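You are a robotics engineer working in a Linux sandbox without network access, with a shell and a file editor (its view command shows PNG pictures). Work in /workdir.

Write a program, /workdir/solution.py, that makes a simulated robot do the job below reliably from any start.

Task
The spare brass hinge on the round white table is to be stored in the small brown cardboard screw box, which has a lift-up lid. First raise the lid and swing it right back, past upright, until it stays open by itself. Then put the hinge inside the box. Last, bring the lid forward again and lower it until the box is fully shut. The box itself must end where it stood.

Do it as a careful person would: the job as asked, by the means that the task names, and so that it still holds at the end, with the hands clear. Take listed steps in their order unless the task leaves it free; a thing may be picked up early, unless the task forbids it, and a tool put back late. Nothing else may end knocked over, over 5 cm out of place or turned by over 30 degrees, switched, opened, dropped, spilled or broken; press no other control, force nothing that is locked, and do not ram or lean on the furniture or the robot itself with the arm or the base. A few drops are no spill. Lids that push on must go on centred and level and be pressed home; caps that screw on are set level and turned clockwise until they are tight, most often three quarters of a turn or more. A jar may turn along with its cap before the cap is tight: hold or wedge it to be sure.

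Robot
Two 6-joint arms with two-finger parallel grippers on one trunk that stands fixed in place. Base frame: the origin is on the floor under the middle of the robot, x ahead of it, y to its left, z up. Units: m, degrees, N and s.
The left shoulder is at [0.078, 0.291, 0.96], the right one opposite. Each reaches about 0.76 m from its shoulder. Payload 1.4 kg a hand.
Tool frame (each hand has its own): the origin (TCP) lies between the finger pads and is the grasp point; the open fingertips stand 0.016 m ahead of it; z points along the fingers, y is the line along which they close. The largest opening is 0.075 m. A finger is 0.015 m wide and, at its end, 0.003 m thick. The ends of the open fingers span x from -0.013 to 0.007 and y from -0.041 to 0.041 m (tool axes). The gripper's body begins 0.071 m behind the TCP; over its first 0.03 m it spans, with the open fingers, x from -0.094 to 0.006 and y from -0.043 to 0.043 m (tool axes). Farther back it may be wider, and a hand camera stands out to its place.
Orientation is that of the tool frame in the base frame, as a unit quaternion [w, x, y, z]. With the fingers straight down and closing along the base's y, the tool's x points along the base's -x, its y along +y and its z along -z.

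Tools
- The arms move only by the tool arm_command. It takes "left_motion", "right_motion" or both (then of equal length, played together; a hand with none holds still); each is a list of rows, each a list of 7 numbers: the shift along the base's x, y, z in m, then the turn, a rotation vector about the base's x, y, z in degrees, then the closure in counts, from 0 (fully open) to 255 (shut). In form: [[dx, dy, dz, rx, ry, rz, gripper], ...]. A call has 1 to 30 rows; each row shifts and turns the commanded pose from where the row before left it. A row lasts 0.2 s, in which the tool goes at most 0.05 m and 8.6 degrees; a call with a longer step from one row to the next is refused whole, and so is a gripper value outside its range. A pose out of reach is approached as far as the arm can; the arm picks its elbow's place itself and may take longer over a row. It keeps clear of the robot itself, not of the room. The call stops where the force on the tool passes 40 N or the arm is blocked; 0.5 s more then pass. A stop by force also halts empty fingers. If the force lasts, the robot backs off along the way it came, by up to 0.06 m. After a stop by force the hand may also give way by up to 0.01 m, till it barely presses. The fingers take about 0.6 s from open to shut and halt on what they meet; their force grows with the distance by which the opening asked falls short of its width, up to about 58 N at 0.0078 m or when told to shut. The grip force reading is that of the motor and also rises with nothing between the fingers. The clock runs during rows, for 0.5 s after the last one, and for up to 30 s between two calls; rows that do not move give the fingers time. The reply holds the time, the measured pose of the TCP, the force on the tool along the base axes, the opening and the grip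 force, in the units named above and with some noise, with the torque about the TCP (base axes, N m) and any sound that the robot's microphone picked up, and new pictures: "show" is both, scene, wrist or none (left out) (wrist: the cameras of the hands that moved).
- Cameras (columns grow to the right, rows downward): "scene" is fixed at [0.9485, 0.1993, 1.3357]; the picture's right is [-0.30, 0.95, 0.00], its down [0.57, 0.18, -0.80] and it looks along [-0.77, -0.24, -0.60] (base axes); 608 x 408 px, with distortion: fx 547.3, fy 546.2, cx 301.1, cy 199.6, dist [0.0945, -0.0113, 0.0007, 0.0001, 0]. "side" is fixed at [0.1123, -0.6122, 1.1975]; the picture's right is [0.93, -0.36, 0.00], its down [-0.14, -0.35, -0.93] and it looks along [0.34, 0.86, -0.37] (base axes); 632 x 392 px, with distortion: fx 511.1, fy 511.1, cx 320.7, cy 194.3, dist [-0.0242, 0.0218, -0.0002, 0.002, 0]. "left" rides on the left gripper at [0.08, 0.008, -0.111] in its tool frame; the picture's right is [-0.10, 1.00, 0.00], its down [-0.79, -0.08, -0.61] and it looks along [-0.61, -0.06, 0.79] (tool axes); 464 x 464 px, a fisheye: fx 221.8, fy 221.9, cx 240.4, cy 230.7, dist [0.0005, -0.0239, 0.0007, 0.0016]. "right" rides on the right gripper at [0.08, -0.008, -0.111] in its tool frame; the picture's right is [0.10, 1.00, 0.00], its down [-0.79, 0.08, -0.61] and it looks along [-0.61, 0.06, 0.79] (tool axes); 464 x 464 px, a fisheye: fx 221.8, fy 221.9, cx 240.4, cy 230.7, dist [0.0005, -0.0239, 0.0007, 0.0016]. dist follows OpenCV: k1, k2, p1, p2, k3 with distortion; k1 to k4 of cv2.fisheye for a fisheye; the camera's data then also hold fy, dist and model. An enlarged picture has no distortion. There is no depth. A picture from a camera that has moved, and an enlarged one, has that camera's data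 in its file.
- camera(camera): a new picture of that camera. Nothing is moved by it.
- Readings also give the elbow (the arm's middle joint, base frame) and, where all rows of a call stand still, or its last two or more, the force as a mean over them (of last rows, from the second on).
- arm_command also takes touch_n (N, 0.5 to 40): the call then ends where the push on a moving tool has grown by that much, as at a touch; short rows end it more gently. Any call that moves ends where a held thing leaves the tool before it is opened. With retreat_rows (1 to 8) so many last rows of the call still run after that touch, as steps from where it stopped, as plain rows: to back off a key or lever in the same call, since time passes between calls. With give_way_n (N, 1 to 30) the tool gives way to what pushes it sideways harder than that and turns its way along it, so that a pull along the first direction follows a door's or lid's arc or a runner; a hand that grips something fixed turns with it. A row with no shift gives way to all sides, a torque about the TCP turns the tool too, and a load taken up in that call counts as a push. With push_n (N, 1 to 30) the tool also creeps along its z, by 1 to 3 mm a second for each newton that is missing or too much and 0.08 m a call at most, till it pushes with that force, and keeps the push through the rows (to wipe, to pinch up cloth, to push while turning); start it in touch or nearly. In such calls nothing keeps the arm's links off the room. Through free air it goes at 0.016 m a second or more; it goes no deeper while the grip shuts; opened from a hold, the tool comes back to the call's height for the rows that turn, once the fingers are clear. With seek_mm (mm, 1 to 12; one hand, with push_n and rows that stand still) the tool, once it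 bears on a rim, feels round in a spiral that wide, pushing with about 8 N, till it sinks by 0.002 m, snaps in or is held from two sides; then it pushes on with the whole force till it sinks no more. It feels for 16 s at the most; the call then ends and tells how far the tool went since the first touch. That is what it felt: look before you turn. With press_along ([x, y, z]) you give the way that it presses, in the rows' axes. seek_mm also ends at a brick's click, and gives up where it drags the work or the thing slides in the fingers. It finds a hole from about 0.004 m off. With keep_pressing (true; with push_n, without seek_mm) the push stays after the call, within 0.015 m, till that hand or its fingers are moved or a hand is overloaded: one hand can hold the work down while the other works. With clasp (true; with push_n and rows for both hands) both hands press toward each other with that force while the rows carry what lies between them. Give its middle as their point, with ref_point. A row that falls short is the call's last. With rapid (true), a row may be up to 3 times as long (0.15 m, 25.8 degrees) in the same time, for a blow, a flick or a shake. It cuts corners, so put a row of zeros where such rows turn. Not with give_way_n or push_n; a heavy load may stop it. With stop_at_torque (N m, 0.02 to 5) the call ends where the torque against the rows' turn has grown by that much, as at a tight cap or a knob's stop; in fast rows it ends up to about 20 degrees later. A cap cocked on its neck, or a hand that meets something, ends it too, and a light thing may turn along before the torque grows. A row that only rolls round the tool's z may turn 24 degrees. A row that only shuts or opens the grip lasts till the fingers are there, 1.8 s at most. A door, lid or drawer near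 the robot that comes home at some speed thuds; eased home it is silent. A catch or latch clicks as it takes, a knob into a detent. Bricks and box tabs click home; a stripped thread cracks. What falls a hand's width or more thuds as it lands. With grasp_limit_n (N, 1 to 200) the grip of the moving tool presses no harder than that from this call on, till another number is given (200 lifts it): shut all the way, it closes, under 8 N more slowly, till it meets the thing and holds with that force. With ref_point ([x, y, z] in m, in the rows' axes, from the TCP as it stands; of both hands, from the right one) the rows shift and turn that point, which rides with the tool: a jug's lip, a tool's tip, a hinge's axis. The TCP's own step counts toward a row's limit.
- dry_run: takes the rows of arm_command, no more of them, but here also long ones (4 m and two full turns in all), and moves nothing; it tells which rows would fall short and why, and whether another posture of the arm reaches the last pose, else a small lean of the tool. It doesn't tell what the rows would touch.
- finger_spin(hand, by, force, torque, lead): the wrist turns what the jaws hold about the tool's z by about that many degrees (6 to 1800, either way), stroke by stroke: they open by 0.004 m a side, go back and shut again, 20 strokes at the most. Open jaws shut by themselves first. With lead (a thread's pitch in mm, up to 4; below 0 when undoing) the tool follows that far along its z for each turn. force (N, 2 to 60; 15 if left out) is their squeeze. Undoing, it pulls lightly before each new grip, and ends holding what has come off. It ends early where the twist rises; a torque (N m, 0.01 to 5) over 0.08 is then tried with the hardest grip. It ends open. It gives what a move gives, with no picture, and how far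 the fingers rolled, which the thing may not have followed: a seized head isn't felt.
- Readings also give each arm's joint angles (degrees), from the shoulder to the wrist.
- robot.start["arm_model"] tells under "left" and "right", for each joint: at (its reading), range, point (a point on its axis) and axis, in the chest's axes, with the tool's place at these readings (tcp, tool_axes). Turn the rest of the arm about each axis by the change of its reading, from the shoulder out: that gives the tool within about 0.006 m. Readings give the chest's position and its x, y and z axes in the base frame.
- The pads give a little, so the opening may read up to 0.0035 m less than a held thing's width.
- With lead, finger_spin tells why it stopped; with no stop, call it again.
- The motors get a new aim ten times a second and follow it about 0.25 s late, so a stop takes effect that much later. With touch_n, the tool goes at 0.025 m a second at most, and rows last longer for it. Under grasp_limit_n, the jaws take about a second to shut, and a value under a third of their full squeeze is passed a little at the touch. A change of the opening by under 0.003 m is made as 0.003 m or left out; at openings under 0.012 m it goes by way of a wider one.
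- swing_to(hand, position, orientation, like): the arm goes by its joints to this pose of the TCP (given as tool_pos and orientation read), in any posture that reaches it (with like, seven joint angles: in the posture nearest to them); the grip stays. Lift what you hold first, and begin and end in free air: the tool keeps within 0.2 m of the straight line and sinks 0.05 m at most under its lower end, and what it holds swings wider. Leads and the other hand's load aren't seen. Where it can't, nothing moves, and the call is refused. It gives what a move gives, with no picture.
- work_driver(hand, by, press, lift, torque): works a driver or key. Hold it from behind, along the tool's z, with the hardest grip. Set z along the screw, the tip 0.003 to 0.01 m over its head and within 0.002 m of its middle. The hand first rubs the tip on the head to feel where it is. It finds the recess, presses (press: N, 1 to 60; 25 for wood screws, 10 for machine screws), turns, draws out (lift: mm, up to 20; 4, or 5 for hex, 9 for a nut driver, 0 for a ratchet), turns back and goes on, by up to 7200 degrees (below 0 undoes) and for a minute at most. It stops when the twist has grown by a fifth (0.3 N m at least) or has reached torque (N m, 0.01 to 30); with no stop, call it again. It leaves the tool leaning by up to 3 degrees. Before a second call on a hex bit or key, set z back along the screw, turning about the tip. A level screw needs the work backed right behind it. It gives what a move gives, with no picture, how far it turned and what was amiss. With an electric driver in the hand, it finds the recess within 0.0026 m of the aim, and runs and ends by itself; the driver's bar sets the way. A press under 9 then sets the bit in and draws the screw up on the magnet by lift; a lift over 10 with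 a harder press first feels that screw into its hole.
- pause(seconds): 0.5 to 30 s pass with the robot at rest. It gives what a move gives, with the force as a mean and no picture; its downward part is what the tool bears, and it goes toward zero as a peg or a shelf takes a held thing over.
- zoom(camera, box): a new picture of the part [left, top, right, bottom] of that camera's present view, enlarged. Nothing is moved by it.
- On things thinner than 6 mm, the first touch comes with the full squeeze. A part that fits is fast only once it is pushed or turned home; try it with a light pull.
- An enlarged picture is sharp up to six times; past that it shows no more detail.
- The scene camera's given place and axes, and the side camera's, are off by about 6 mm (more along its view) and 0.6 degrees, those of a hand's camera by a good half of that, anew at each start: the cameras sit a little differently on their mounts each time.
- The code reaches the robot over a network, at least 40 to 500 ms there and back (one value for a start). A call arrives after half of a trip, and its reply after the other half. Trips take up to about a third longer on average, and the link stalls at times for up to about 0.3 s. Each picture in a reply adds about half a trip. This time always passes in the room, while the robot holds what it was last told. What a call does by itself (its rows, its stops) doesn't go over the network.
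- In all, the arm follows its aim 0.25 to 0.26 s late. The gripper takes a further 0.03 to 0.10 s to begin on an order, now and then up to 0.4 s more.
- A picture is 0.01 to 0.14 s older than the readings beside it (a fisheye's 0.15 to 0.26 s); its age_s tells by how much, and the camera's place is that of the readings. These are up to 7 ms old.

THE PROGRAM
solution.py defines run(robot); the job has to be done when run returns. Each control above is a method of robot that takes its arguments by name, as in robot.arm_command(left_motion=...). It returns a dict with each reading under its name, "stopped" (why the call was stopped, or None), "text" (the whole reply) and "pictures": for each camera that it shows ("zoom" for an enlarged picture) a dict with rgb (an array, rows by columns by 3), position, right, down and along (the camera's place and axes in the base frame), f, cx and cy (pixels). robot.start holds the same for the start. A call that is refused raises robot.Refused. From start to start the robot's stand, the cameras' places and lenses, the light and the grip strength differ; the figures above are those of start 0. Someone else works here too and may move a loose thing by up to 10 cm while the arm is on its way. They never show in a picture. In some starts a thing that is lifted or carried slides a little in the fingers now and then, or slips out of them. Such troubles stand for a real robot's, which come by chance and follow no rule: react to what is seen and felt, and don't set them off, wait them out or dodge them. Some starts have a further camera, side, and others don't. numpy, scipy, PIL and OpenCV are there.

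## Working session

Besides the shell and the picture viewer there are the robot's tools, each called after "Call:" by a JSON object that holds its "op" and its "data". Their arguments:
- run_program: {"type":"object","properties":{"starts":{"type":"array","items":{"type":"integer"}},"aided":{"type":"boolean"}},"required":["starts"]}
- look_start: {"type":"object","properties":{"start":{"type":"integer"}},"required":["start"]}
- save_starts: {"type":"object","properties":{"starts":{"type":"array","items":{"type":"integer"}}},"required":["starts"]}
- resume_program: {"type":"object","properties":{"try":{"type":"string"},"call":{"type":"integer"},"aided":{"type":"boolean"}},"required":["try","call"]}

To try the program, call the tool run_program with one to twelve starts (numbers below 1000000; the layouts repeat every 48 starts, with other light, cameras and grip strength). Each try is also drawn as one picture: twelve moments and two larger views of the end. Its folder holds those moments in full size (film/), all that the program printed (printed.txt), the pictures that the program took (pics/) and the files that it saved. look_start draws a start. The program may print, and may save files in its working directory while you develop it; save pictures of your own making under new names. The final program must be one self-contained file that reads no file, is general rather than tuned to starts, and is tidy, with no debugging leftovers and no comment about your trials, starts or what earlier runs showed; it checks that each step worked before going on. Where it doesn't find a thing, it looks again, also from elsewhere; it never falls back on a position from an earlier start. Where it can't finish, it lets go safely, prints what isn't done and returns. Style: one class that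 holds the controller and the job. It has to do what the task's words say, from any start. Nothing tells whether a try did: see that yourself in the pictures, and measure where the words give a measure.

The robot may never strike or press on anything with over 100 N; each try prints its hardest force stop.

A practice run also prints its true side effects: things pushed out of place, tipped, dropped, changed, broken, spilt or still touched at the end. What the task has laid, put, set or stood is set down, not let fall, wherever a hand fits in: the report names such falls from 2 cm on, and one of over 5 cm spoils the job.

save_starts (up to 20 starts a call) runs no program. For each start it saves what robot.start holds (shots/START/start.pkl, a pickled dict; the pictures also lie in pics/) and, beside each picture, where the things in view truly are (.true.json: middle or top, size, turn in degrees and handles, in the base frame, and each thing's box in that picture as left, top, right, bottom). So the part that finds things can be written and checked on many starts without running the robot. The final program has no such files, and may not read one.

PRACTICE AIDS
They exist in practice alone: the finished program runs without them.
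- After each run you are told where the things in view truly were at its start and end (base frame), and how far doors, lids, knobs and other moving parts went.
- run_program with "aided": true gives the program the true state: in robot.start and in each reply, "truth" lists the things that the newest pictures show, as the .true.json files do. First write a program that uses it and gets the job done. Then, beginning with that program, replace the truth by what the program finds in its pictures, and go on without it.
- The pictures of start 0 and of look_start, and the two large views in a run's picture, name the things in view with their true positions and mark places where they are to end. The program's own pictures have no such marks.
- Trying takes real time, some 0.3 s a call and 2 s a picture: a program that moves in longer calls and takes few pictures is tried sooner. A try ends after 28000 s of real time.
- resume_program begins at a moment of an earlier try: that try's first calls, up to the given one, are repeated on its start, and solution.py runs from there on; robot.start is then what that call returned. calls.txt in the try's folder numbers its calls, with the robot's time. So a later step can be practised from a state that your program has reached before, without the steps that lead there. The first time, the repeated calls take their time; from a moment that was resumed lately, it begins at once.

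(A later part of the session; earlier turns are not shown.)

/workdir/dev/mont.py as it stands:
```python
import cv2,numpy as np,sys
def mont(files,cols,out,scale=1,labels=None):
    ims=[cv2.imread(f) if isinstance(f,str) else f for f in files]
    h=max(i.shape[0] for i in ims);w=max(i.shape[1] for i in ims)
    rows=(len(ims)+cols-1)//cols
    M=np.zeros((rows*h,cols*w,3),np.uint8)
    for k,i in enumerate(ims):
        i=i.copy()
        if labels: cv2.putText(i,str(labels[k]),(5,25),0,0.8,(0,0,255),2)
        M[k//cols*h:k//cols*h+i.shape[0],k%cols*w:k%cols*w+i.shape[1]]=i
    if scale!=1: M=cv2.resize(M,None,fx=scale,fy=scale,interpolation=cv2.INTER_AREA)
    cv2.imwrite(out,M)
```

View /workdir/pics/m0.png

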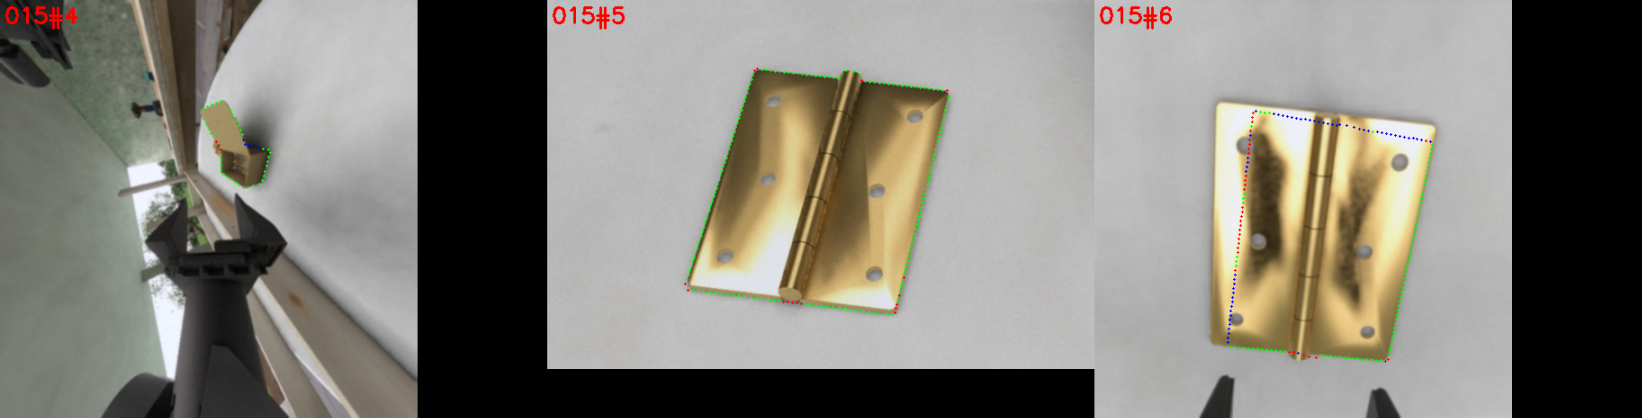

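```bash
cd /workdir; ls; ls dev runs; wc -l dev/sol.py dev/dbg.py; sed -n 1,330p dev/sol.py
```

```text
dev
pics
runs
shots
solution.py
start0
dev:
a1.py
a2.py
a3.py
a4.py
a5.py
a6.py
a7.py
a8.py
b1.py
b2.py
dbg.py
dev2.py
dev3.py
e1.py
e2.py
e3.py
e4.py
e5.py
fit0.py
lib0.py
m1.py
m2.py
m3.py
mont.py
obs.pkl
show.py
snaps.py
sol.py
tab.py

runs:
004_start0
005_start0
005_start1
005_start2
006_start0
006_start3
007_start10
007_start11
007_start12
007_start13
007_start14
007_start15
007_start4
007_start5
007_start6
007_start7
007_start8
007_start9
008_start3
009_start3
010_start3
011_start3
012_start3
013_start3
014_start3
015_start3
  746 dev/sol.py
   70 dev/dbg.py
  816 total
"""Open the screw box, lay the brass hinge in it and shut it again.

Box and hinge are located by fitting their outlines to enlarged pictures. A fixed camera gives
the first estimate; a hand's own camera, calibrated on its fingertips, corrects that arm's
readings before every contact. Poses are 4 x 4 matrices, lengths metres, angles degrees.
"""
import itertools
from types import SimpleNamespace

import cv2
import numpy as np
from numpy.linalg import inv, norm
from scipy.ndimage import gaussian_filter1d, map_coordinates
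from scipy.spatial.transform import Rotation

SIDES = {'left': 1, 'right': -1}
UP = np.array([0.0, 0.0, 1.0])

# Arm and gripper; points are in the tool frame.
DOWN = np.diag([-1.0, 1.0, -1.0])
JOINTS = [0, 1, 3, 4, 5, 6]
JOINT_LAG = np.array([0.2, 0.7, 0.45, 0.35, 0.3, 0.25])  # friction keeps joints this far behind
STRAIGHT_ELBOW = 20
FULL_GAP = 0.075
TIP_AHEAD = 0.016
TIP_HALF_WIDTH = 0.0075
TIP_CORNER = np.array([0.0065, 0.039, 0.0155])  # outermost point of an open finger, as pictured

# Box frame: origin in the middle of its base, x toward the flap, y along the lid's fold.
BOX_HALF_WIDTH, BOX_HALF_LENGTH, BOX_HEIGHT = 0.035, 0.0582, 0.05
LID_PIVOT = np.array([-0.035, 0.0, 0.0514])
LID_LENGTH, CARD = 0.0647, 0.0012
FLAP_LENGTH, FLAP_HALF_WIDTH, FLAP_CORNER = 0.0236, 0.0533, 0.009
LID_ANGLES = (0, 15, 35, 60, 90, 120, 145)
LID_BACK, LID_OPEN, LID_SHUT = 140, 136, 2
SCREWS_TOP = 0.012
ENTRY_ROLL = 15

# Hinge frame: origin in the middle of its underside, x along the knuckle.
HINGE_HALF_LENGTH, HINGE_HALF_WIDTH, LEAF, KNUCKLE_RADIUS = 0.038, 0.0305, 0.002, 0.0035


def turn(x=0.0, y=0.0, z=0.0):
    return cv2.Rodrigues(np.radians([x, y, z]))[0]


def turn_vector(rotation):
    return Rotation.from_matrix(rotation[:3, :3]).as_rotvec(degrees=True)


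def turn_between(a, b):
    return Rotation.align_vectors([b / norm(b)], [a / norm(a)])[0].as_matrix()


def frame(place=(0, 0, 0), rotation=np.eye(3)):
    pose = np.eye(4)
    pose[:3, :3], pose[:3, 3] = rotation, place
    return pose


def shift(x=0.0, y=0.0, z=0.0):
    return frame((x, y, z))


def apply(pose, points):
    return np.asarray(points) @ pose[:3, :3].T + pose[:3, 3]


def levelled(pose):
    return frame(pose[:3, 3], turn_between(pose[:3, 2], UP) @ pose[:3, :3])


def apart(a, b):
    """Distance and angle between two poses."""
    return norm(a[:3, 3] - b[:3, 3]), norm(turn_vector(a @ inv(b)))


def prism(polygon, low, high):
    return np.array([[x, y, z] for z in (low, high) for x, y in polygon])


def mirrored(half):
    return [(x, side * y) for x, y in half for side in (1, -1)]


def box_shape(lid, flap=0.0):
    """Body, lid and flap as convex solids."""
    body = prism(mirrored([(-BOX_HALF_WIDTH, BOX_HALF_LENGTH), (BOX_HALF_WIDTH, BOX_HALF_LENGTH)]),
                 0, BOX_HEIGHT)
    top = prism(mirrored([(0, BOX_HALF_LENGTH), (LID_LENGTH, BOX_HALF_LENGTH)]), -CARD / 2, CARD / 2)
    corner = [(FLAP_LENGTH + FLAP_CORNER * (np.cos(a) - 1), FLAP_HALF_WIDTH + FLAP_CORNER * (np.sin(a) - 1))
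              for a in np.radians([0, 30, 60, 90])]
    tab = prism(mirrored([(0, FLAP_HALF_WIDTH)] + corner), -CARD / 2, CARD / 2)
    lid_pose = frame(LID_PIVOT, turn(y=-lid))
    return [body, apply(lid_pose, top), apply(lid_pose @ frame((LID_LENGTH, 0, 0), turn(y=flap)), tab)]


def hinge_shape():
    """Leaves and knuckle as convex solids."""
    leaves = prism(mirrored([(-HINGE_HALF_LENGTH, HINGE_HALF_WIDTH), (HINGE_HALF_LENGTH, HINGE_HALF_WIDTH)]),
                   0, LEAF)
    ring = [(KNUCKLE_RADIUS * np.cos(a), KNUCKLE_RADIUS * (1 + np.sin(a))) for a in np.radians(range(0, 360, 45))]
    return [leaves, prism(ring, -HINGE_HALF_LENGTH, HINGE_HALF_LENGTH)[:, [2, 0, 1]]]


def camera_pose(picture):
    return frame(picture['position'], np.array([picture['right'], picture['down'], picture['along']]).T)


def project(picture, points):
    """Pixels of points given in the camera's frame."""
    x = points[:, :2] / np.maximum(points[:, 2:], 1e-3)
    r = norm(x, axis=1, keepdims=True) + 1e-9
    if picture.get('model') == 'fisheye':
        a = np.arctan(r)
        x = x * a / r * np.polyval([*picture['dist'][::-1], 1], a * a)
    elif picture.get('model') == 'radial':
        x = x * np.polyval([picture['dist'][1], picture['dist'][0], 1], np.minimum(r * r, 1))
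    return x * [picture['f'], picture.get('fy', picture['f'])] + [picture['cx'], picture['cy']]


def sight_line(picture, pixel):
    """Unit direction of a pixel of an enlarged picture, in the camera's frame."""
    line = np.array([pixel[0] - picture['cx'], pixel[1] - picture['cy'], picture['f']])
    return line / norm(line)


def analyse(picture, pose):
    """A picture taken from a pose, balanced on the white table, with brownness and brightness."""
    image = cv2.GaussianBlur(picture['rgb'].astype(np.float32), (0, 0), 0.7)
    bright = image.mean(2)
    brown = (image[..., 0] - image[..., 2]) / (bright + 8)
    table = bright >= np.percentile(bright, 70)
    table &= abs(brown - np.percentile(brown[table], 25)) < 0.05
    image /= np.maximum(np.median(image[table], 0), 1)
    bright = image.mean(2)
    brown = (image[..., 0] - image[..., 2]) / (bright + 0.05)
    return SimpleNamespace(picture=picture, pose=pose, image=image, bright=bright, brown=brown,
                           mask=(brown > 0.3) & (bright > 0.12))


def pixels(view, pose, points):
    return project(view.picture, apply(inv(view.pose) @ pose, points))


def blobs(view, gap):
    """Hulls of the brown patches that lie on the table, the best surrounded first."""
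    patch = np.ones((gap, gap), np.uint8)
    mask = cv2.morphologyEx(view.mask.astype(np.uint8), cv2.MORPH_CLOSE, patch)
    table = (abs(view.brown) < 0.18) & (view.bright > 0.45)
    found = []
    for contour in cv2.findContours(mask, cv2.RETR_LIST, cv2.CHAIN_APPROX_SIMPLE)[0]:
        hull = cv2.convexHull(contour)
        if cv2.contourArea(contour, oriented=True) < -6 * gap ** 2:
            near = cv2.dilate(cv2.fillConvexPoly(np.zeros_like(mask), hull, 1), patch)
            share = table[cv2.dilate(near, patch) > near]
            if share.size and share.mean() > 0.45:
                found.append((share.mean(), hull))
    return [hull for _, hull in sorted(found, key=lambda item: -item[0])]


def blob_poses(view, hull, solids):
    """Upright poses, one for each heading, in which the solids have the blob's place and size."""
    def measure(polygon):
        m = cv2.moments(polygon)
        return sight_line(view.picture, (m['m10'] / m['m00'], m['m01'] / m['m00'])), np.sqrt(m['m00'])

    line, size = measure(hull)
    corners = np.concatenate(solids)
    for heading in range(0, 360, 15):
        place = line * 0.5
        for _ in range(3):
            pose = frame(apply(view.pose, place), turn(z=heading))
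            own_line, own_size = measure(cv2.convexHull(pixels(view, pose, corners).astype(np.float32)))
            place = turn_between(own_line, line) @ place * own_size / size
        yield frame(apply(view.pose, place), turn(z=heading))


def align(view, pose, solids, reach):
    """Slide the silhouette by up to reach pixels onto the brown area; gives score and pose."""
    evidence = np.where(view.mask, 1, np.where(view.bright < 0.25, 0, -1)).astype(np.float32)[::2, ::2]
    shape = np.zeros(evidence.shape, np.uint8)
    for solid in solids:
        cv2.fillConvexPoly(shape, cv2.convexHull(np.round(pixels(view, pose, solid) / 2).astype(np.int32)), 1)
    template = 1.5 * shape - 0.5 * cv2.dilate(shape, np.ones((15, 15), np.uint8))
    scores = cv2.matchTemplate(np.pad(evidence, reach // 2), template.astype(np.float32), cv2.TM_CCORR)
    row, column = np.unravel_index(scores.argmax(), scores.shape)
    middle = apply(inv(view.pose) @ pose, np.concatenate(solids).mean(0))
    offset = np.array([2 * column - reach, 2 * row - reach, 0]) * middle[2] / view.picture['f']
    return scores.max(), view.pose @ frame(rotation=turn_between(middle, middle + offset)) @ inv(view.pose) @ pose


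def outline(solids):
    """Samples on the joint outline of projected solids: weights of their corners, outward normals."""
    hulls, first = [], 0
    for corners in solids:
        order = cv2.convexHull(corners.astype(np.float32), returnPoints=False).ravel()
        starts = corners[order]
        sides = np.roll(starts, -1, 0) - starts
        normals = sides[:, ::-1] * [1, -1] / (norm(sides, axis=1, keepdims=True) + 1e-9)
        normals *= np.sign(((starts - starts.mean(0)) * normals).sum())
        hulls.append((order + first, starts, sides, normals))
        first += len(corners)
    unit, weights, outward = np.eye(first), [], []
    for hull in hulls:
        for i, j, start, side, normal in zip(hull[0], np.roll(hull[0], -1), *hull[1:]):
            count = int(min(norm(side), 1500) / 5)
            along = (np.arange(count)[:, None] + 0.5) / max(count, 1)
            for other in hulls:
                if other is not hull:
                    beyond = (start + along * side + 0.2 * normal) @ other[3].T - (other[1] * other[3]).sum(1)
                    along = along[beyond.max(1) > 0]
            weights.extend((1 - along) * unit[i] + along * unit[j])
            outward.extend([normal] * len(along))
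    return np.reshape(weights, (-1, first)), np.reshape(outward, (-1, 2))


def find_edges(view, points, normals, reach):
    """Distance along each normal to a step from brown to table, and whether there is one."""
    steps = np.arange(-reach - 5, reach + 5.01, 0.5)
    lines = (points[:, None] + steps[None, :, None] * normals[:, None]).T[::-1].transpose(0, 2, 1)
    brown, *colour = (map_coordinates(layer, lines, order=1, mode='nearest')
                      for layer in (view.brown, *view.image.transpose(2, 0, 1)))
    colour = np.stack(colour, -1)
    brown = np.clip((brown - 0.15) / 0.25, 0, 1)
    drop = gaussian_filter1d(brown[:, :-12] - brown[:, 12:], 1.5, axis=1)
    drop = (drop * (1 - 0.3 * (steps[6:-6] / (reach + 2)) ** 2))[:, 4:-4]
    rows, best = np.arange(len(points)), drop.argmax(1) + 10
    profile = colour[rows[:, None], best[:, None] + np.arange(-7, 8)]
    profile = profile - profile[:, -1:]
    inside = (profile * profile[:, :1]).sum(2) / ((profile[:, :1] ** 2).sum(2) + 1e-9)
    distance = steps[best - 7] + (np.clip(inside, 0, 1).sum(1) - 0.5) / 2
    edge = points + distance[:, None] * normals
    framed = (edge > 4).all(1) & (edge < np.array(view.brown.shape[::-1]) - 5).all(1)
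    return distance, framed & (drop.max(1) > 0.5) & (colour[rows, best + 9].mean(1) > 0.33)


def fit_outline(view, shape, pose, angles, spread):
    """Fit a pose, and the shape's own angles, to the edges; spread is how far each may stray."""
    middle = np.concatenate(shape(*angles)).mean(0)

    def varied(x):
        rotation = turn(*x[:3])
        return pose @ frame(middle - rotation @ middle + x[3:6] / 1000, rotation), np.add(angles, x[6:])

    def solids(x):
        moved, own = varied(x)
        return [pixels(view, moved, solid) for solid in shape(*own)]

    x, firmness = np.zeros(len(spread)), np.diag(1.0 / np.square(spread))
    for reach in (30, 20, 12, 6, 4, 4):
        weights, normals = outline(solids(x))
        if len(weights) < 20:
            return None
        points = weights @ np.concatenate(solids(x))
        distance, seen = find_edges(view, points, normals, reach)
        slopes = np.stack([((weights @ np.concatenate(solids(x + 0.01 * unit)) - points) * normals).sum(1) / 0.01
                           for unit in np.eye(len(x))], 1)
        change, scale = np.zeros(len(x)), reach / 5
        for _ in range(8):
            trust = seen / (scale ** 2 + (distance - slopes @ change) ** 2) / 2
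            change = np.linalg.solve(slopes.T @ (trust[:, None] * slopes) + firmness,
                                     slopes.T @ (trust * distance) - firmness @ x)
        x += change
    pose, angles = varied(x)
    tolerance = max(1.2, 0.0005 * view.picture['f'] / norm(pose[:3, 3] - view.pose[:3, 3]))
    agreeing = seen & (abs(distance - slopes @ change) < tolerance)
    return SimpleNamespace(pose=pose, angles=angles, count=agreeing.sum(), share=agreeing.mean(),
                           purity=agreeing.sum() / max(seen.sum(), 1))


def best_fit(view, shape, guesses, spread, reach):
    """Fit the most promising of several (pose, angles) guesses."""
    ranked = sorted(((*align(view, pose, shape(*angles), reach), angles) for pose, angles in guesses),
                    key=lambda guess: -guess[0])
    fits = [fit_outline(view, shape, pose, angles, spread) for _, pose, angles in ranked[:4]]
    return max(filter(None, fits), key=lambda fit: fit.count * fit.purity, default=None)


def fingertip_pixels(picture, expected):
    """The outermost pixel of either dark finger, or None unless both stand clear and bright-backed."""
    bright = cv2.GaussianBlur(picture['rgb'].max(2).astype(np.float32), (0, 0), 0.8)
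    across = (expected[1] - expected[0]) / (2000 * TIP_CORNER[1])
    upward = np.array([across[1], -across[0]])
    columns, rows = np.arange(-16, 16, 0.1), np.arange(18, -24, -0.1)
    tips = []
    for centre in expected:
        grid = (centre + columns[None, :, None] * across + rows[:, None, None] * upward).astype(np.float32)
        patch = cv2.remap(bright, grid, None, cv2.INTER_LINEAR, borderMode=cv2.BORDER_REPLICATE)
        dark, light = np.percentile(patch[-40:], 10), np.percentile(patch[:150], 60)
        labels = cv2.connectedComponents((patch < (dark + light) / 2).astype(np.uint8))[1]
        finger = labels == np.bincount(labels[-1], minlength=2)[1:].argmax() + 1
        top = np.argmax(finger.sum(1) >= 5)
        if light < 1.5 * dark or not 0 < top < len(rows) - 12 or not 28 <= finger[top + 12].sum() <= 48:
            return None
        tips.append(centre + columns[finger[top + 12]].mean() * across + rows[top] * upward)
    return tips


class HingeJob:
    """Controller of both arms and their cameras, and the job itself."""

    def __init__(self, robot):
        self.robot = robot
        self.state = robot.start
        self.lenses = robot.start['pictures']
        self.fixed_cameras = [name for name in self.lenses if name not in SIDES]
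        self.arms = {hand: self.describe_arm(hand) for hand in SIDES}
        self.box = self.hinge = self.box_camera = None
        self.lid = 0.0

    # ---- Kinematics, in the frame of the arms' readings

    def describe_arm(self, hand):
        model = self.state['arm_model'][hand]
        chest = frame(self.state['chest position'], np.transpose(self.state['chest axes']))
        axes = np.array(model['axis'])[JOINTS] @ chest[:3, :3].T
        limits = np.array(model['range'], float)[JOINTS]
        limits[2, 0] = STRAIGHT_ELBOW
        tool = chest @ frame(model['tcp'], np.transpose(model['tool_axes']))
        return SimpleNamespace(
            rest=np.array(model['at'])[JOINTS], limits=limits, axes=axes / norm(axes, axis=1, keepdims=True),
            points=apply(chest, model['point'])[JOINTS], tool=frame(tool[:3, 3], turn(*turn_vector(tool))),
            aim=self.reading(hand), gap=FULL_GAP, offset=np.zeros(3), twist=np.eye(3), calibrated=False,
            mount=inv(self.reading(hand)) @ camera_pose(self.lenses[hand]), mount_error=np.zeros(3))

    def reading(self, hand):
        rotation = Rotation.from_quat(np.roll(self.state[f'{hand}_orientation'], -1))
        return frame(self.state[f'{hand}_tool_pos'], rotation.as_matrix())
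```

```bash
cd /workdir; sed -n 330,800p dev/sol.py
```

```text
    def forward(self, hand, angles):
        """Tool pose at these joint angles, and its Jacobian."""
        arm = self.arms[hand]
        link, axes, points = np.eye(4), [], []
        for axis, point, angle in zip(arm.axes, arm.points, angles - arm.rest):
            axes.append(link[:3, :3] @ axis)
            points.append(apply(link, point))
            rotation = turn(*axis * angle)
            link = link @ frame(point - rotation @ point, rotation)
        pose = link @ arm.tool
        return pose, np.hstack([np.cross(axes, pose[:3, 3] - points), 0.3 * np.array(axes)]).T

    def solve(self, hand, pose, seed=None):
        """Joint angles for a pose, and how far they keep from their limits (negative: out of reach)."""
        angles = np.array(self.state[f'{hand}_joint angles'])[JOINTS] if seed is None else seed
        for _ in range(40):
            reached, jacobian = self.forward(hand, angles)
            error = np.r_[pose[:3, 3] - reached[:3, 3], 0.3 * np.radians(turn_vector(pose @ inv(reached)))]
            if norm(error) < 2e-5:
                break
            change = np.degrees(np.linalg.solve(jacobian.T @ jacobian + 1e-4 * np.eye(6), jacobian.T @ error))
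            angles = (angles + change * min(1, 20 / abs(change).max()) + 180) % 360 - 180
        low, high = self.arms[hand].limits.T
        return angles, min(*(angles - low), *(high - angles)) if norm(error) < 1e-3 else -90

    def margin(self, hand, *poses):
        """The least room that any joint has left in these true poses."""
        return min(self.solve(hand, self.as_read(hand, pose), self.arms[hand].rest)[1] for pose in poses)

    # ---- Motion; poses are true ones, that is, corrected by the hand's last look

    def tool(self, hand):
        arm, pose = self.arms[hand], self.reading(hand)
        return frame(pose[:3, 3] + arm.offset, arm.twist @ pose[:3, :3])

    def as_read(self, hand, pose):
        arm = self.arms[hand]
        return frame(pose[:3, 3] - arm.offset, arm.twist.T @ pose[:3, :3])

    def send(self, hand, aims, rest=1):
        """Command the arm through these aims; a stop on the way raises RuntimeError."""
        arm = self.arms[hand]
        closure = round(255 * (1 - arm.gap / FULL_GAP))
        rows = []
        for aim in aims:
            row = np.r_[aim[:3, 3] - arm.aim[:3, 3], turn_vector(aim @ inv(arm.aim))]
            count = 1 + int(max(norm(row[:3]) / 0.045, norm(row[3:]) / 8))
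            rows += [[*(row / count).tolist(), closure]] * count
            arm.aim = aim
        rows += [[0, 0, 0, 0, 0, 0, closure]] * rest
        for first in range(0, len(rows), 30):
            self.state = self.robot.arm_command(**{f'{hand}_motion': rows[first:first + 30]})
            if self.state['stopped'] or any('out of reach' in key for key in self.state):
                arm.aim = self.reading(hand)
                raise RuntimeError(f"the {hand} arm stopped: {self.state['stopped'] or 'out of reach'}")

    def follow(self, hand, poses, step=0.025):
        """Go along straight lines through the poses, leading each joint by its friction."""
        here = self.reading(hand)
        angles = self.solve(hand, here)[0]
        lead = self.solve(hand, self.arms[hand].aim, angles)[0] - angles
        aims = []
        for pose in poses:
            goal, first = self.as_read(hand, pose), angles
            last, room = self.solve(hand, goal, first)
            if room < -STRAIGHT_ELBOW / 2:
                raise RuntimeError(f'a pose is beyond the reach of the {hand} arm')
            count = 1 + int(max(apart(goal, here)[0] / step, abs(last - first).max() / 6))
            for part in np.arange(1, count + 1) / count:
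                seed = first + part * (last - first)
                between = frame((here + part * (goal - here))[:3, 3], self.forward(hand, seed)[0][:3, :3])
                change = self.solve(hand, between, seed)[0] - angles
                lead = np.clip(lead + 2 * change, -JOINT_LAG, JOINT_LAG)
                angles = angles + change
                aims.append(self.forward(hand, angles + lead)[0])
            here = goal
        self.send(hand, aims)

    def settle(self, hand, pose, step=0.01):
        """Go to a pose, and correct what the readings show to be left."""
        aim = pose
        for _ in range(4):
            self.follow(hand, [aim], step)
            error = (pose - self.tool(hand))[:3, 3]
            if norm(error) < 0.003:
                return
            aim = frame(0.6 * error) @ aim

    def lower(self, hand, pose):
        """Sink to a pose in short steps, steering by shoulder and wrist; False if something bears the tool.

        The elbow is left alone: nearly straight, it follows small corrections only by jerks.
        """
        steering, heights = [0, 1, 3], []
        for _ in range(40):
            error = (pose - self.tool(hand))[:3, 3]
            if error[2] > -0.0015:
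                return True
            sinking = norm(error[:2]) < 0.0025
            if sinking:
                heights.append(-error[2])
                if len(heights) > 3 and heights[-4] - heights[-1] < 0.002:
                    break
            step = np.r_[np.clip(0.7 * error[:2], -0.003, 0.003), -0.003 if sinking else -0.0007]
            angles = self.solve(hand, self.arms[hand].aim)[0]
            angles[steering] += np.degrees(np.linalg.solve(self.forward(hand, angles)[1][:3, steering], step))
            self.send(hand, [self.forward(hand, angles)[0]])
        return False

    def grip(self, hand, gap):
        self.arms[hand].gap = gap
        self.send(hand, [], rest=6)
        return self.state[f'{hand}_finger_gap']

    def rise(self, hand, height=0.16):
        """Lift the hand straight up, as far as it reaches, to this height over the table."""
        pose = self.tool(hand)
        lift = self.box[2, 3] + height - pose[2, 3] if self.box is not None else 0
        while lift > 0.01 and self.margin(hand, shift(z=lift) @ pose) < 0:
            lift -= 0.02
        if lift > 0.01:
            self.follow(hand, [shift(z=lift) @ pose], 0.015)

    def park(self, hand):
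        """Take the hand up and to its own side, clear of the work and of the cameras' view."""
        shoulder = self.arms[hand].points[1]
        pose = frame(shoulder + [0.2, SIDES[hand] * 0.06, 0.04], DOWN)
        if apart(self.tool(hand), pose)[0] > 0.04:
            self.rise(hand)
            self.follow(hand, [pose])

    # ---- Seeing

    def eye(self, camera):
        """True pose of a camera."""
        if camera not in SIDES:
            return camera_pose(self.lenses[camera])
        arm = self.arms[camera]
        return self.tool(camera) @ frame(arm.mount_error) @ arm.mount

    def view_of(self, camera, picture):
        pose = camera_pose(picture)
        if camera in SIDES:
            pose = self.tool(camera) @ frame(self.arms[camera].mount_error) @ inv(self.reading(camera)) @ pose
        return analyse(picture, pose)

    def enlarge(self, camera, spots, border):
        """An enlarged view round these pixels, or None if they lie outside the camera's picture."""
        low, high = spots.min(0), spots.max(0)
        room = min((high - low).max() * (0.5 + border), 0.63 * self.lenses[camera]['f'])
        size = self.lenses[camera]['rgb'].shape[1::-1]
        low, high = (np.clip((low + high) / 2 + way * room, 0, size).astype(int) for way in (-1, 1))
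        if (high - low).min() < max(room, 12):
            return None
        reply = self.robot.zoom(camera=camera, box=[*low.tolist(), *high.tolist()])
        return self.view_of(camera, reply['pictures']['zoom'])

    def come_to_rest(self):
        self.state = self.robot.pause(seconds=0.5)

    def aim_at(self, camera, pose, points, border):
        return self.enlarge(camera, project(self.lenses[camera], apply(inv(self.eye(camera)) @ pose, points)), border)

    def calibrate(self, hand, spot):
        """Measure where the hand's camera really sits, from the fingertips seen against the table."""
        arm = self.arms[hand]
        if arm.calibrated:
            return
        arm.gap = FULL_GAP
        tips = np.array([TIP_CORNER * [1, -1, 1], TIP_CORNER])
        toward_shoulder = (arm.points[1] - spot) * [1, 1, 0]
        heading = turn_between(-toward_shoulder, np.array([1.0, 0, 0])).T
        for back, aside in itertools.product((0.05, 0.09, 0.01), (0, 0.04, -0.04)):
            pose = frame(spot + heading @ [-back, aside * SIDES[hand], 0.15], heading @ DOWN)
            if self.margin(hand, pose) < 5:
                continue
            self.follow(hand, [pose])
            self.come_to_rest()
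            view = self.aim_at(hand, self.tool(hand), tips, 0.22)
            found = fingertip_pixels(view.picture, pixels(view, self.tool(hand), tips))
            if found is None:
                continue
            eye = inv(self.tool(hand)) @ view.pose
            lines = [eye[:3, :3] @ sight_line(view.picture, pixel) for pixel in found]
            across = [np.eye(3) - np.outer(line, line) for line in lines]
            misses = np.concatenate([plane @ (tip - eye[:3, 3]) for plane, tip in zip(across, tips)])
            error = np.linalg.lstsq(np.vstack(across), misses, rcond=None)[0]
            if norm(np.vstack(across) @ error - misses) < 0.0007 and norm(error) < 0.022:
                arm.mount_error, arm.calibrated = error, True
                return
        raise RuntimeError(f'the {hand} camera did not show its fingertips clearly')

    def correct(self, hand, seen, true):
        """Correct an arm's readings so that a thing seen at one pose lies at its true one."""
        arm, tool = self.arms[hand], true @ inv(seen) @ self.tool(hand)
        arm.offset = tool[:3, 3] - self.reading(hand)[:3, 3]
        arm.twist = tool[:3, :3] @ self.reading(hand)[:3, :3].T

    def search(self, camera, shape, angles):
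        """Look for a thing anywhere in a camera's picture."""
        self.come_to_rest()
        whole = self.view_of(camera, self.robot.camera(camera=camera)['pictures'][camera])
        lean = 4 if camera in SIDES else 0.7
        spread = [lean, lean, 15, 30, 30, 30] + [4] * len(angles)
        for hull in blobs(whole, 5)[:6]:
            view = self.enlarge(camera, hull[:, 0], 0.3)
            for near in sorted(blobs(view, 15), key=cv2.contourArea)[-1:] if view else []:
                guesses = [(pose, angles) for pose in blob_poses(view, near, shape(*angles))]
                fit = best_fit(view, shape, guesses, spread, 20)
                if fit and fit.share > 0.55 and fit.purity > 0.7 and fit.pose[2, 2] > 0.98:
                    yield fit

    def track(self, camera, shape, pose, choices=((),), stray=(4, 20)):
        """Look for a thing near a pose, which may be off by about stray (degrees, millimetres)."""
        corners = np.concatenate([solid for angles in choices for solid in shape(*angles)])
        view = self.aim_at(camera, pose, corners, 0.1 + stray[1] / 100)
        if view is None:
            return None
        reach = 2 * int(stray[1] / 1000 * view.picture['f'] / norm(pose[:3, 3] - view.pose[:3, 3]) + 1)
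        spread = [stray[0]] * 3 + [stray[1]] * 3 + [20] * len(choices[0])
        fit = best_fit(view, shape, [(pose, angles) for angles in choices], spread, reach)
        return fit if fit and fit.share > 0.35 and fit.purity > 0.65 else None

    def viewpoints(self):
        """The cameras to search with: as they stand, with the arms out of the way, then from elsewhere."""
        yield from [*self.fixed_cameras, *SIDES]
        for hand in SIDES:
            self.park(hand)
        yield from [*self.fixed_cameras, *SIDES]
        for hand, side in SIDES.items():
            for ahead, inward in ((0.25, 0.12), (0.36, 0.22), (0.36, 0.0)):
                self.follow(hand, [frame(self.arms[hand].points[1] + [ahead, -side * inward, 0], DOWN)])
                yield hand
            self.park(hand)

    def find_box(self):
        for camera in self.viewpoints():
            for fit in self.search(camera, box_shape, (self.lid,)):
                self.box, self.box_camera = levelled(fit.pose), camera
                return
        raise RuntimeError('the box was not found')

    def find_hinge(self):
        """Look for the hinge on the table; tells whether it lies there."""
        for camera in self.viewpoints():
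            for fit in self.search(camera, hinge_shape, ()):
                if abs(fit.pose[2, 3] - self.box[2, 3]) < 0.04:
                    self.hinge = levelled(fit.pose)
                    self.hinge[2, 3] = self.box[2, 3]
                    return True
        return False

    def see_box(self, hand, lids=None, stray=(4, 20)):
        """Correct a hand by a look at the box and measure the lid's angle; tells whether that worked."""
        self.come_to_rest()
        fit = self.track(hand, box_shape, self.box, [(lid,) for lid in lids or [self.lid]], stray)
        if fit:
            self.correct(hand, fit.pose, self.box)
            self.lid = fit.angles[0]
        return bool(fit)

    def see_hinge(self, hand, stray=(4, 20)):
        """Correct a hand by a look at the hinge on the table; tells whether it still lies where it did."""
        self.come_to_rest()
        fit = self.track(hand, hinge_shape, self.hinge, stray=stray)
        if not fit or fit.pose[2, 2] < 0.98 or apart(fit.pose, self.hinge)[1] > 12:
            return False
        self.correct(hand, fit.pose, self.hinge)
        return True

    # ---- The lid

    def finger_pose(self, plan, angle, opening, out=0.0):
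        """Pose of the open hand whose lower finger, coming from one end of the box, touches the lid.

        It opens the lid from under the flap and shuts it by the lid's own outer face.
        """
        side = SIDES[plan.hand]
        lean = np.interp(angle, (60, 150), plan.leans)
        rotation = turn(z=side * np.interp(angle, (60, 150), (5, 0))) @ turn(x=-side * lean) @ DOWN
        edge = [TIP_HALF_WIDTH if opening else -TIP_HALF_WIDTH, side * FULL_GAP / 2, TIP_AHEAD]
        radius = np.interp(angle, (0, 30), (0.0775, 0.073)) if opening else 0.054
        touch = LID_PIVOT + turn(y=-angle) @ [radius, side * (0.042 + out), 0]
        return self.box @ frame(touch - rotation @ edge, rotation)

    def plan_lid(self):
        """Choose the hand, and how flat it lies in front of and behind the box."""
        def rating(plan):
            poses = [self.finger_pose(plan, angle, opening, out) for out in (0, 0.05)
                     for angle, opening in ((-10, True), (80, True), (LID_BACK, True), (LID_BACK + 25, False))]
            return min(self.margin(plan.hand, *poses), 9) + sum(plan.leans) / 20 + 0.01 * SIDES[plan.hand]

        return max((SimpleNamespace(hand=hand, leans=leans) for hand in SIDES
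                    for leans in ((70, 68), (70, 62), (68, 55), (62, 50), (55, 42))), key=rating)

    def swing_lid(self, plan, opening):
        """One stroke of the lid from its present angle to wide open or shut, measured afterwards."""
        hand = plan.hand
        self.calibrate(hand, apply(self.box, (0, SIDES[hand] * 0.19, 0)))
        self.arms[hand].gap = FULL_GAP
        first = self.lid - 10 if opening else self.lid + 24
        last = LID_BACK if opening else -2
        self.rise(hand)
        self.follow(hand, [shift(z=0.08) @ self.finger_pose(plan, first, opening, 0.07),
                           shift(z=0.03) @ self.finger_pose(plan, first, opening, 0.07)])
        if not self.see_box(hand):
            raise RuntimeError('the box was not seen where it was expected')
        self.settle(hand, self.finger_pose(plan, first, opening, 0.04))
        if not self.see_box(hand, stray=(2, 8)):
            raise RuntimeError('the box was not seen from close by')
        self.settle(hand, self.finger_pose(plan, first, opening, 0.025))
        self.follow(hand, [self.finger_pose(plan, first, opening)], 0.005)
        arc = np.linspace(first, last, 2 + int(abs(last - first) / 4))[1:]
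        self.follow(hand, [self.finger_pose(plan, angle, opening) for angle in arc])
        clear = last - 15 if opening else last + 20
        self.follow(hand, [self.finger_pose(plan, clear, opening), self.finger_pose(plan, clear, opening, 0.06)], 0.01)
        self.follow(hand, [self.finger_pose(plan, 70, True, 0.07)])
        if not self.see_box(hand, LID_ANGLES):
            raise RuntimeError('the lid was not seen after its stroke')

    def move_lid(self, opening):
        for _ in range(4):
            plan = self.plan_lid()
            self.park('left' if plan.hand == 'right' else 'right')
            self.swing_lid(plan, opening)
            if self.lid > LID_OPEN if opening else self.lid < LID_SHUT:
                return
        raise RuntimeError(f'the lid stands at {self.lid:.0f} degrees')

    # ---- The hinge

    def plan_transfer(self):
        """Choose the hand, its pose on the knuckle (hinge frame) and the hinge's pose in the box."""
        plans = []
        for hand, heading, pitch in itertools.product(SIDES, (0, 180), (0, 10, -10, 20, -20, 30, -30)):
            rotation = turn(z=heading) @ turn(y=-pitch) @ DOWN
            grasp = frame(LEAF * UP - rotation @ [0.005 * np.sign(pitch), 0, TIP_AHEAD], rotation)
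            room = self.margin(hand, self.hinge @ grasp, shift(z=0.08) @ self.hinge @ grasp)
            for way, roll in itertools.product((90, -90), (ENTRY_ROLL, -ENTRY_ROLL)) if room > 0 else ():
                bed = frame(rotation=turn(y=-roll) @ turn(z=way))
                least = min(room, self.margin(hand, self.box @ bed @ grasp, shift(z=0.08) @ self.box @ bed @ grasp))
                plans.append(SimpleNamespace(hand=hand, grasp=grasp, bed=bed, room=least,
                                             rating=min(least, 12) + least / 50 - abs(pitch) / 5))
        return max(plans, key=lambda plan: plan.rating, default=None)

    def held_pose(self, plan, grasp):
        """The hand's pose in the frame of the hinge that it holds, or None if it holds none."""
        hand = plan.hand
        self.come_to_rest()
        if not 0.002 < self.state[f'{hand}_finger_gap'] < 0.011:
            return None
        fit = self.track(hand, hinge_shape, self.tool(hand) @ inv(grasp), stray=(3, 6))
        return inv(fit.pose) @ self.tool(hand) if fit else None

    def pick_hinge(self, plan):
        hand = plan.hand
        self.calibrate(hand, self.hinge[:3, 3])
        self.rise(hand)
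        self.arms[hand].gap = 0.028
        self.follow(hand, [self.hinge @ plan.grasp @ shift(z=-0.10)])
        for height, stray in ((0.05, (4, 20)), (0.02, (2, 8))):
            if not self.see_hinge(hand, stray):
                raise RuntimeError('the hinge no longer lay where it had been seen')
            self.follow(hand, [shift(z=height) @ self.hinge @ plan.grasp], 0.01)
        if not self.see_hinge(hand, (2, 8)):
            raise RuntimeError('the hinge no longer lay where it had been seen')
        self.lower(hand, shift(z=-0.006) @ self.hinge @ plan.grasp)
        self.grip(hand, 0)
        self.follow(hand, [shift(z=0.04) @ self.hinge @ plan.grasp], 0.008)
        grasp = self.held_pose(plan, plan.grasp)
        if grasp is None:
            raise RuntimeError('the hinge did not come up with the hand')
        return grasp

    def put_hinge(self, plan, grasp):
        hand = plan.hand

        def over_box(height, toward_high_edge=0.0, along=0.0):
            return self.box @ shift(-toward_high_edge * np.sign(plan.bed[0, 2]), along, height) @ plan.bed @ grasp

        droop = HINGE_HALF_WIDTH * abs(plan.bed[0, 2])
        clear = BOX_HEIGHT + droop
        beside = 0.11 * np.sign(apply(inv(self.box), self.tool(hand)[:3, 3])[1])
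        self.follow(hand, [over_box(clear + 0.015, along=beside)], 0.015)
        grasp = self.held_pose(plan, grasp)
        if grasp is None:
            raise RuntimeError('the hinge was lost on the way')
        for height, stray in ((0.03, (4, 20)), (0.012, (1.5, 5))):
            self.follow(hand, [over_box(clear + height, 0.003)], 0.01)
            if not self.see_box(hand, stray=stray):
                raise RuntimeError('the box was not seen past the hinge')
        for height, offset in ((BOX_HEIGHT + 0.002, 0.003), (BOX_HEIGHT - droop - 0.006, -0.002),
                               (SCREWS_TOP + droop, 0.001)):
            self.lower(hand, over_box(height, offset))
        self.grip(hand, 0.013)
        self.follow(hand, [self.tool(hand) @ shift(z=-0.055)], 0.008)
        self.rise(hand)

    def store_hinge(self):
        if not self.find_hinge():
            raise RuntimeError('the hinge was not found')
        plan = self.plan_transfer()
        self.park('left' if plan.hand == 'right' else 'right')
        self.put_hinge(plan, self.pick_hinge(plan))

    def run(self):
        self.find_box()
        self.move_lid(opening=True)
        self.store_hinge()
        self.move_lid(opening=False)
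        for hand in SIDES:
            self.park(hand)


def run(robot):
    HingeJob(robot).run()
```

```bash
cd /workdir; cat dev/dbg.py; cat dev/show.py; cat dev/b1.py; cat dev/b2.py
```

```text
# ======== development wrapper ========
import pickle, traceback, time
np.set_printoptions(suppress=True, linewidth=200, precision=1)
LOG = []
_best_fit = best_fit
def best_fit(view, shape, guesses, spread, reach):
    fit = _best_fit(view, shape, guesses, spread, reach)
    LOG.append(dict(picture={k: (cv2.imencode('.png', v)[1] if k == 'rgb' else v) for k, v in view.picture.items()}, pose=view.pose, shape=shape.__name__, guesses=guesses, spread=spread, reach=reach, fit=fit and vars(fit), tag=JOB.stack[:]))
    if fit: print('   fit#%d %s n=%d share %.2f purity %.2f' % (len(LOG) - 1, shape.__name__[:-6], fit.count, fit.share, fit.purity), fit.angles)
    return fit
class Dbg(HingeJob):
    stack = []
    def truth(s, tag=''):
        if 'truth' not in s.robot.start: return
        T = {}
        for c in s.fixed_cameras:
            for t in s.robot.camera(camera=c)['truth']: T.setdefault(t['name'], t)
            if 'hinge' in T and 'brown screw box' in T: break
        g = lambda n, *k: [T[n].get(x) for x in k] if n in T else None
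        print('  TRUE', tag, 'lid', g('screw box lid', 'now'), g('screw box flap', 'now'), 'box', g('brown screw box', 'centre', 'yaw', 'tilt'), 'hinge', g('hinge', 'centre', 'yaw', 'tilt'))
    def correct(s, hand, seen, true):
        a = s.tool(hand); super().correct(hand, seen, true); b = s.tool(hand)
        print('   corr', hand, s.box[:3, :3].T @ (b - a)[:3, 3] * 1000, s.box[:3, :3].T @ turn_vector(b @ inv(a)), 'tot', s.arms[hand].offset * 1000, turn_vector(s.arms[hand].twist))
    def follow(s, hand, poses, step=0.025):
        try: super().follow(hand, poses, step)
        finally:
            B = s.box if s.box is not None else np.eye(4); t = s.tool(hand); q = s.solve(hand, s.reading(hand))[0]
            print('   go %s t=%.0f' % (hand[0], s.state['time_s']), apply(inv(B), poses[-1][:3, 3]) * 1000, 'err', B[:3, :3].T @ (t - poses[-1])[:3, 3] * 1000, B[:3, :3].T @ turn_vector(t @ inv(poses[-1])), 'lag', np.round(s.solve(hand, s.arms[hand].aim, q)[0] - q, 1), 'Fz', s.state[hand + '_wrist_force'][2], 'gap', s.state[hand + '_finger_gap'])
    def lower(s, hand, pose):
        out = []; send = s.send
        def spy(*a, **k):
            try: send(*a, **k)
            finally: out.append('%.1f,%.0f,%.0f' % tuple(s.box[:3, :3].T @ (s.tool(hand) - pose)[:3, 3] * 1000))
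        s.send = spy
        try: r = super().lower(hand, pose)
        finally: del s.send; print('   low', ' '.join(out), 'Fz', s.state[hand + '_wrist_force'][2])
        return r
    def keep(s, hand, tag):
        s.come_to_rest(); v = s.aim_at(hand, s.box, box_shape(0)[0], 0.1)
        LOG.append(dict(picture={k: (cv2.imencode('.png', x)[1] if k == 'rgb' else x) for k, x in v.picture.items()}, pose=v.pose, shape='box_shape', fit=None, box=s.box, tag=[tag])); print('   keep#%d' % (len(LOG) - 1))
def _wrap(name, show):
    f = getattr(Dbg, name)
    def g(s, *a, **k):
        s.stack.append(name)
        try:
            r = f(s, *a, **k); show(s, r, *a, **k); return r
        except RuntimeError as e:
            print('FAIL', name, e); raise
        finally: s.stack.pop()
    setattr(Dbg, name, g)
def _p(T): return '%s yaw %.1f' % (np.round(T[:3, 3], 3).tolist(), np.degrees(np.arctan2(T[1, 0], T[0, 0])))
def _g(G): return '%s %s' % (G[:3, 3] * 1000, turn_vector(G[:3, :3] @ DOWN))
_wrap('find_box', lambda s, r: print('BOX', _p(s.box), s.box_camera))
_wrap('find_hinge', lambda s, r, *a, **k: print('HINGE', r and _p(s.hinge)))
_wrap('calibrate', lambda s, r, h, *a: print('CAL', h, s.arms[h].mount_error * 1000))
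_wrap('plan_lid', lambda s, r: print('PLAN', r))
_wrap('plan_transfer', lambda s, r: print('PLAN', r and (r.hand, _g(r.grasp), turn_vector(r.bed), round(r.room))))
_wrap('swing_lid', lambda s, r, *a: (print('LID', round(s.lid, 1)), s.truth()))
_wrap('held_pose', lambda s, r, *a: print('HELD', None if r is None else _g(r)))
_wrap('pick_hinge', lambda s, r, *a: s.truth('picked'))
_wrap('put_hinge', lambda s, r, p, *a: (s.truth('put'), s.keep(p.hand, 'inside')))
def run(robot):
    global JOB
    JOB = Dbg(robot)
    try: MAIN(JOB)
    except Exception: traceback.print_exc(file=__import__('sys').stdout)
    pickle.dump(LOG, open('log.pkl', 'wb'))
def MAIN(j): j.run()
import sys,pickle,glob;sys.path.insert(0,'dev')
exec(open('dev/sol.py').read())
from mont import mont
np.set_printoptions(suppress=True,linewidth=200,precision=1)
def load(run):
    L=pickle.load(open(glob.glob(f'runs/{run}*/log.pkl')[0] if '_' not in run else f'runs/{run}/log.pkl','rb'))
    for l in L: l['picture']['rgb']=cv2.imdecode(l['picture']['rgb'],1)
    return L
def drawfit(l,fit=None):
    v=analyse(l['picture'],l['pose']); im=np.clip(v.image[...,::-1]*190,0,255).astype(np.uint8).copy(); fit=fit or l['fit']
    if fit:
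        S=[pixels(v,fit['pose'],s) for s in globals()[l['shape']](*fit['angles'])]
        w,n=outline(S); P=w@np.concatenate(S); d,ok=find_edges(v,P,n,4)
        for p,dd,o in zip(P,d,ok): cv2.circle(im,tuple(np.round(p).astype(int)),1,(255,0,0) if not o else (0,255,0) if abs(dd)<1.2 else (0,0,255),-1)
    return im
if __name__=='__main__':
    ims=[];lab=[]
    for a in sys.argv[3:]:
        run,idx=a.split(':'); L=load(run)
        for i in idx.split(','): ims.append(drawfit(L[int(i)])); lab.append(run.split('start')[-1]+'#'+i)
    mont(ims,int(sys.argv[1]),'pics/m0.png',float(sys.argv[2]),lab)
exec(open('dev/sol.py').read())
import pickle,json,glob,time
np.set_printoptions(suppress=True,linewidth=200,precision=2)
bad=0
for n in range(60):
    st=pickle.load(open(f'shots/{n}/start.pkl','rb'))
    line=''
    for c,p in st['pictures'].items():
        T={t['name']:t for t in json.load(open(glob.glob(f'shots/{n}/pics/*_{c}.true.json')[0]))['things']}
        v=analyse(p,camera_pose(p)); B=blobs(v,5)
        s=''
        for name in('brown screw box','hinge'):
            if name not in T: s+='-';continue
            b=T[name]['box']; ctr=((b[0]+b[2])/2,(b[1]+b[3])/2)
            k=[i for i,h in enumerate(B) if cv2.pointPolygonTest(h,ctr,True)>-2]
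            s+=str(k[0]) if k else 'X'
        line+=f' {c}:{s}/{len(B)}'
    print(n,line, end='   |' if n%2==0 else '\n')
exec(open('dev/sol.py').read())
import pickle,time
np.set_printoptions(suppress=True,linewidth=200,precision=1)
def job(n): return HingeJob(SimpleNamespace(start=pickle.load(open(f'shots/{n}/start.pkl','rb'))))
if __name__=='__main__':
    j=job(3); B=frame((.41,.07,.72),turn(z=30))
    print(j.arms['right'].rest,j.arms['right'].axes[5],j.arms['right'].tool[:3,2])
    for y in(90,-90): print(y,j.solve('right',B@shift(z=.12)@frame(rotation=turn(z=y)@DOWN)))
    rng=np.random.default_rng(0);bad=0;t=time.time();N=0
    for n in range(10):
        j=job(n)
        for h in SIDES:
            for k in range(40):
                q=rng.uniform([-40,10,25,-80,35,-115],[70,70,170,85,145,115]); P=j.forward(h,q)[0]
                if P[2,2]>-.3: continue
                a,m=j.solve(h,P); N+=1
                if abs(a-q).max()>1: bad+=1; bad<6 and print(h,q,a,m)
    print(bad,N,(time.time()-t)/N)
```

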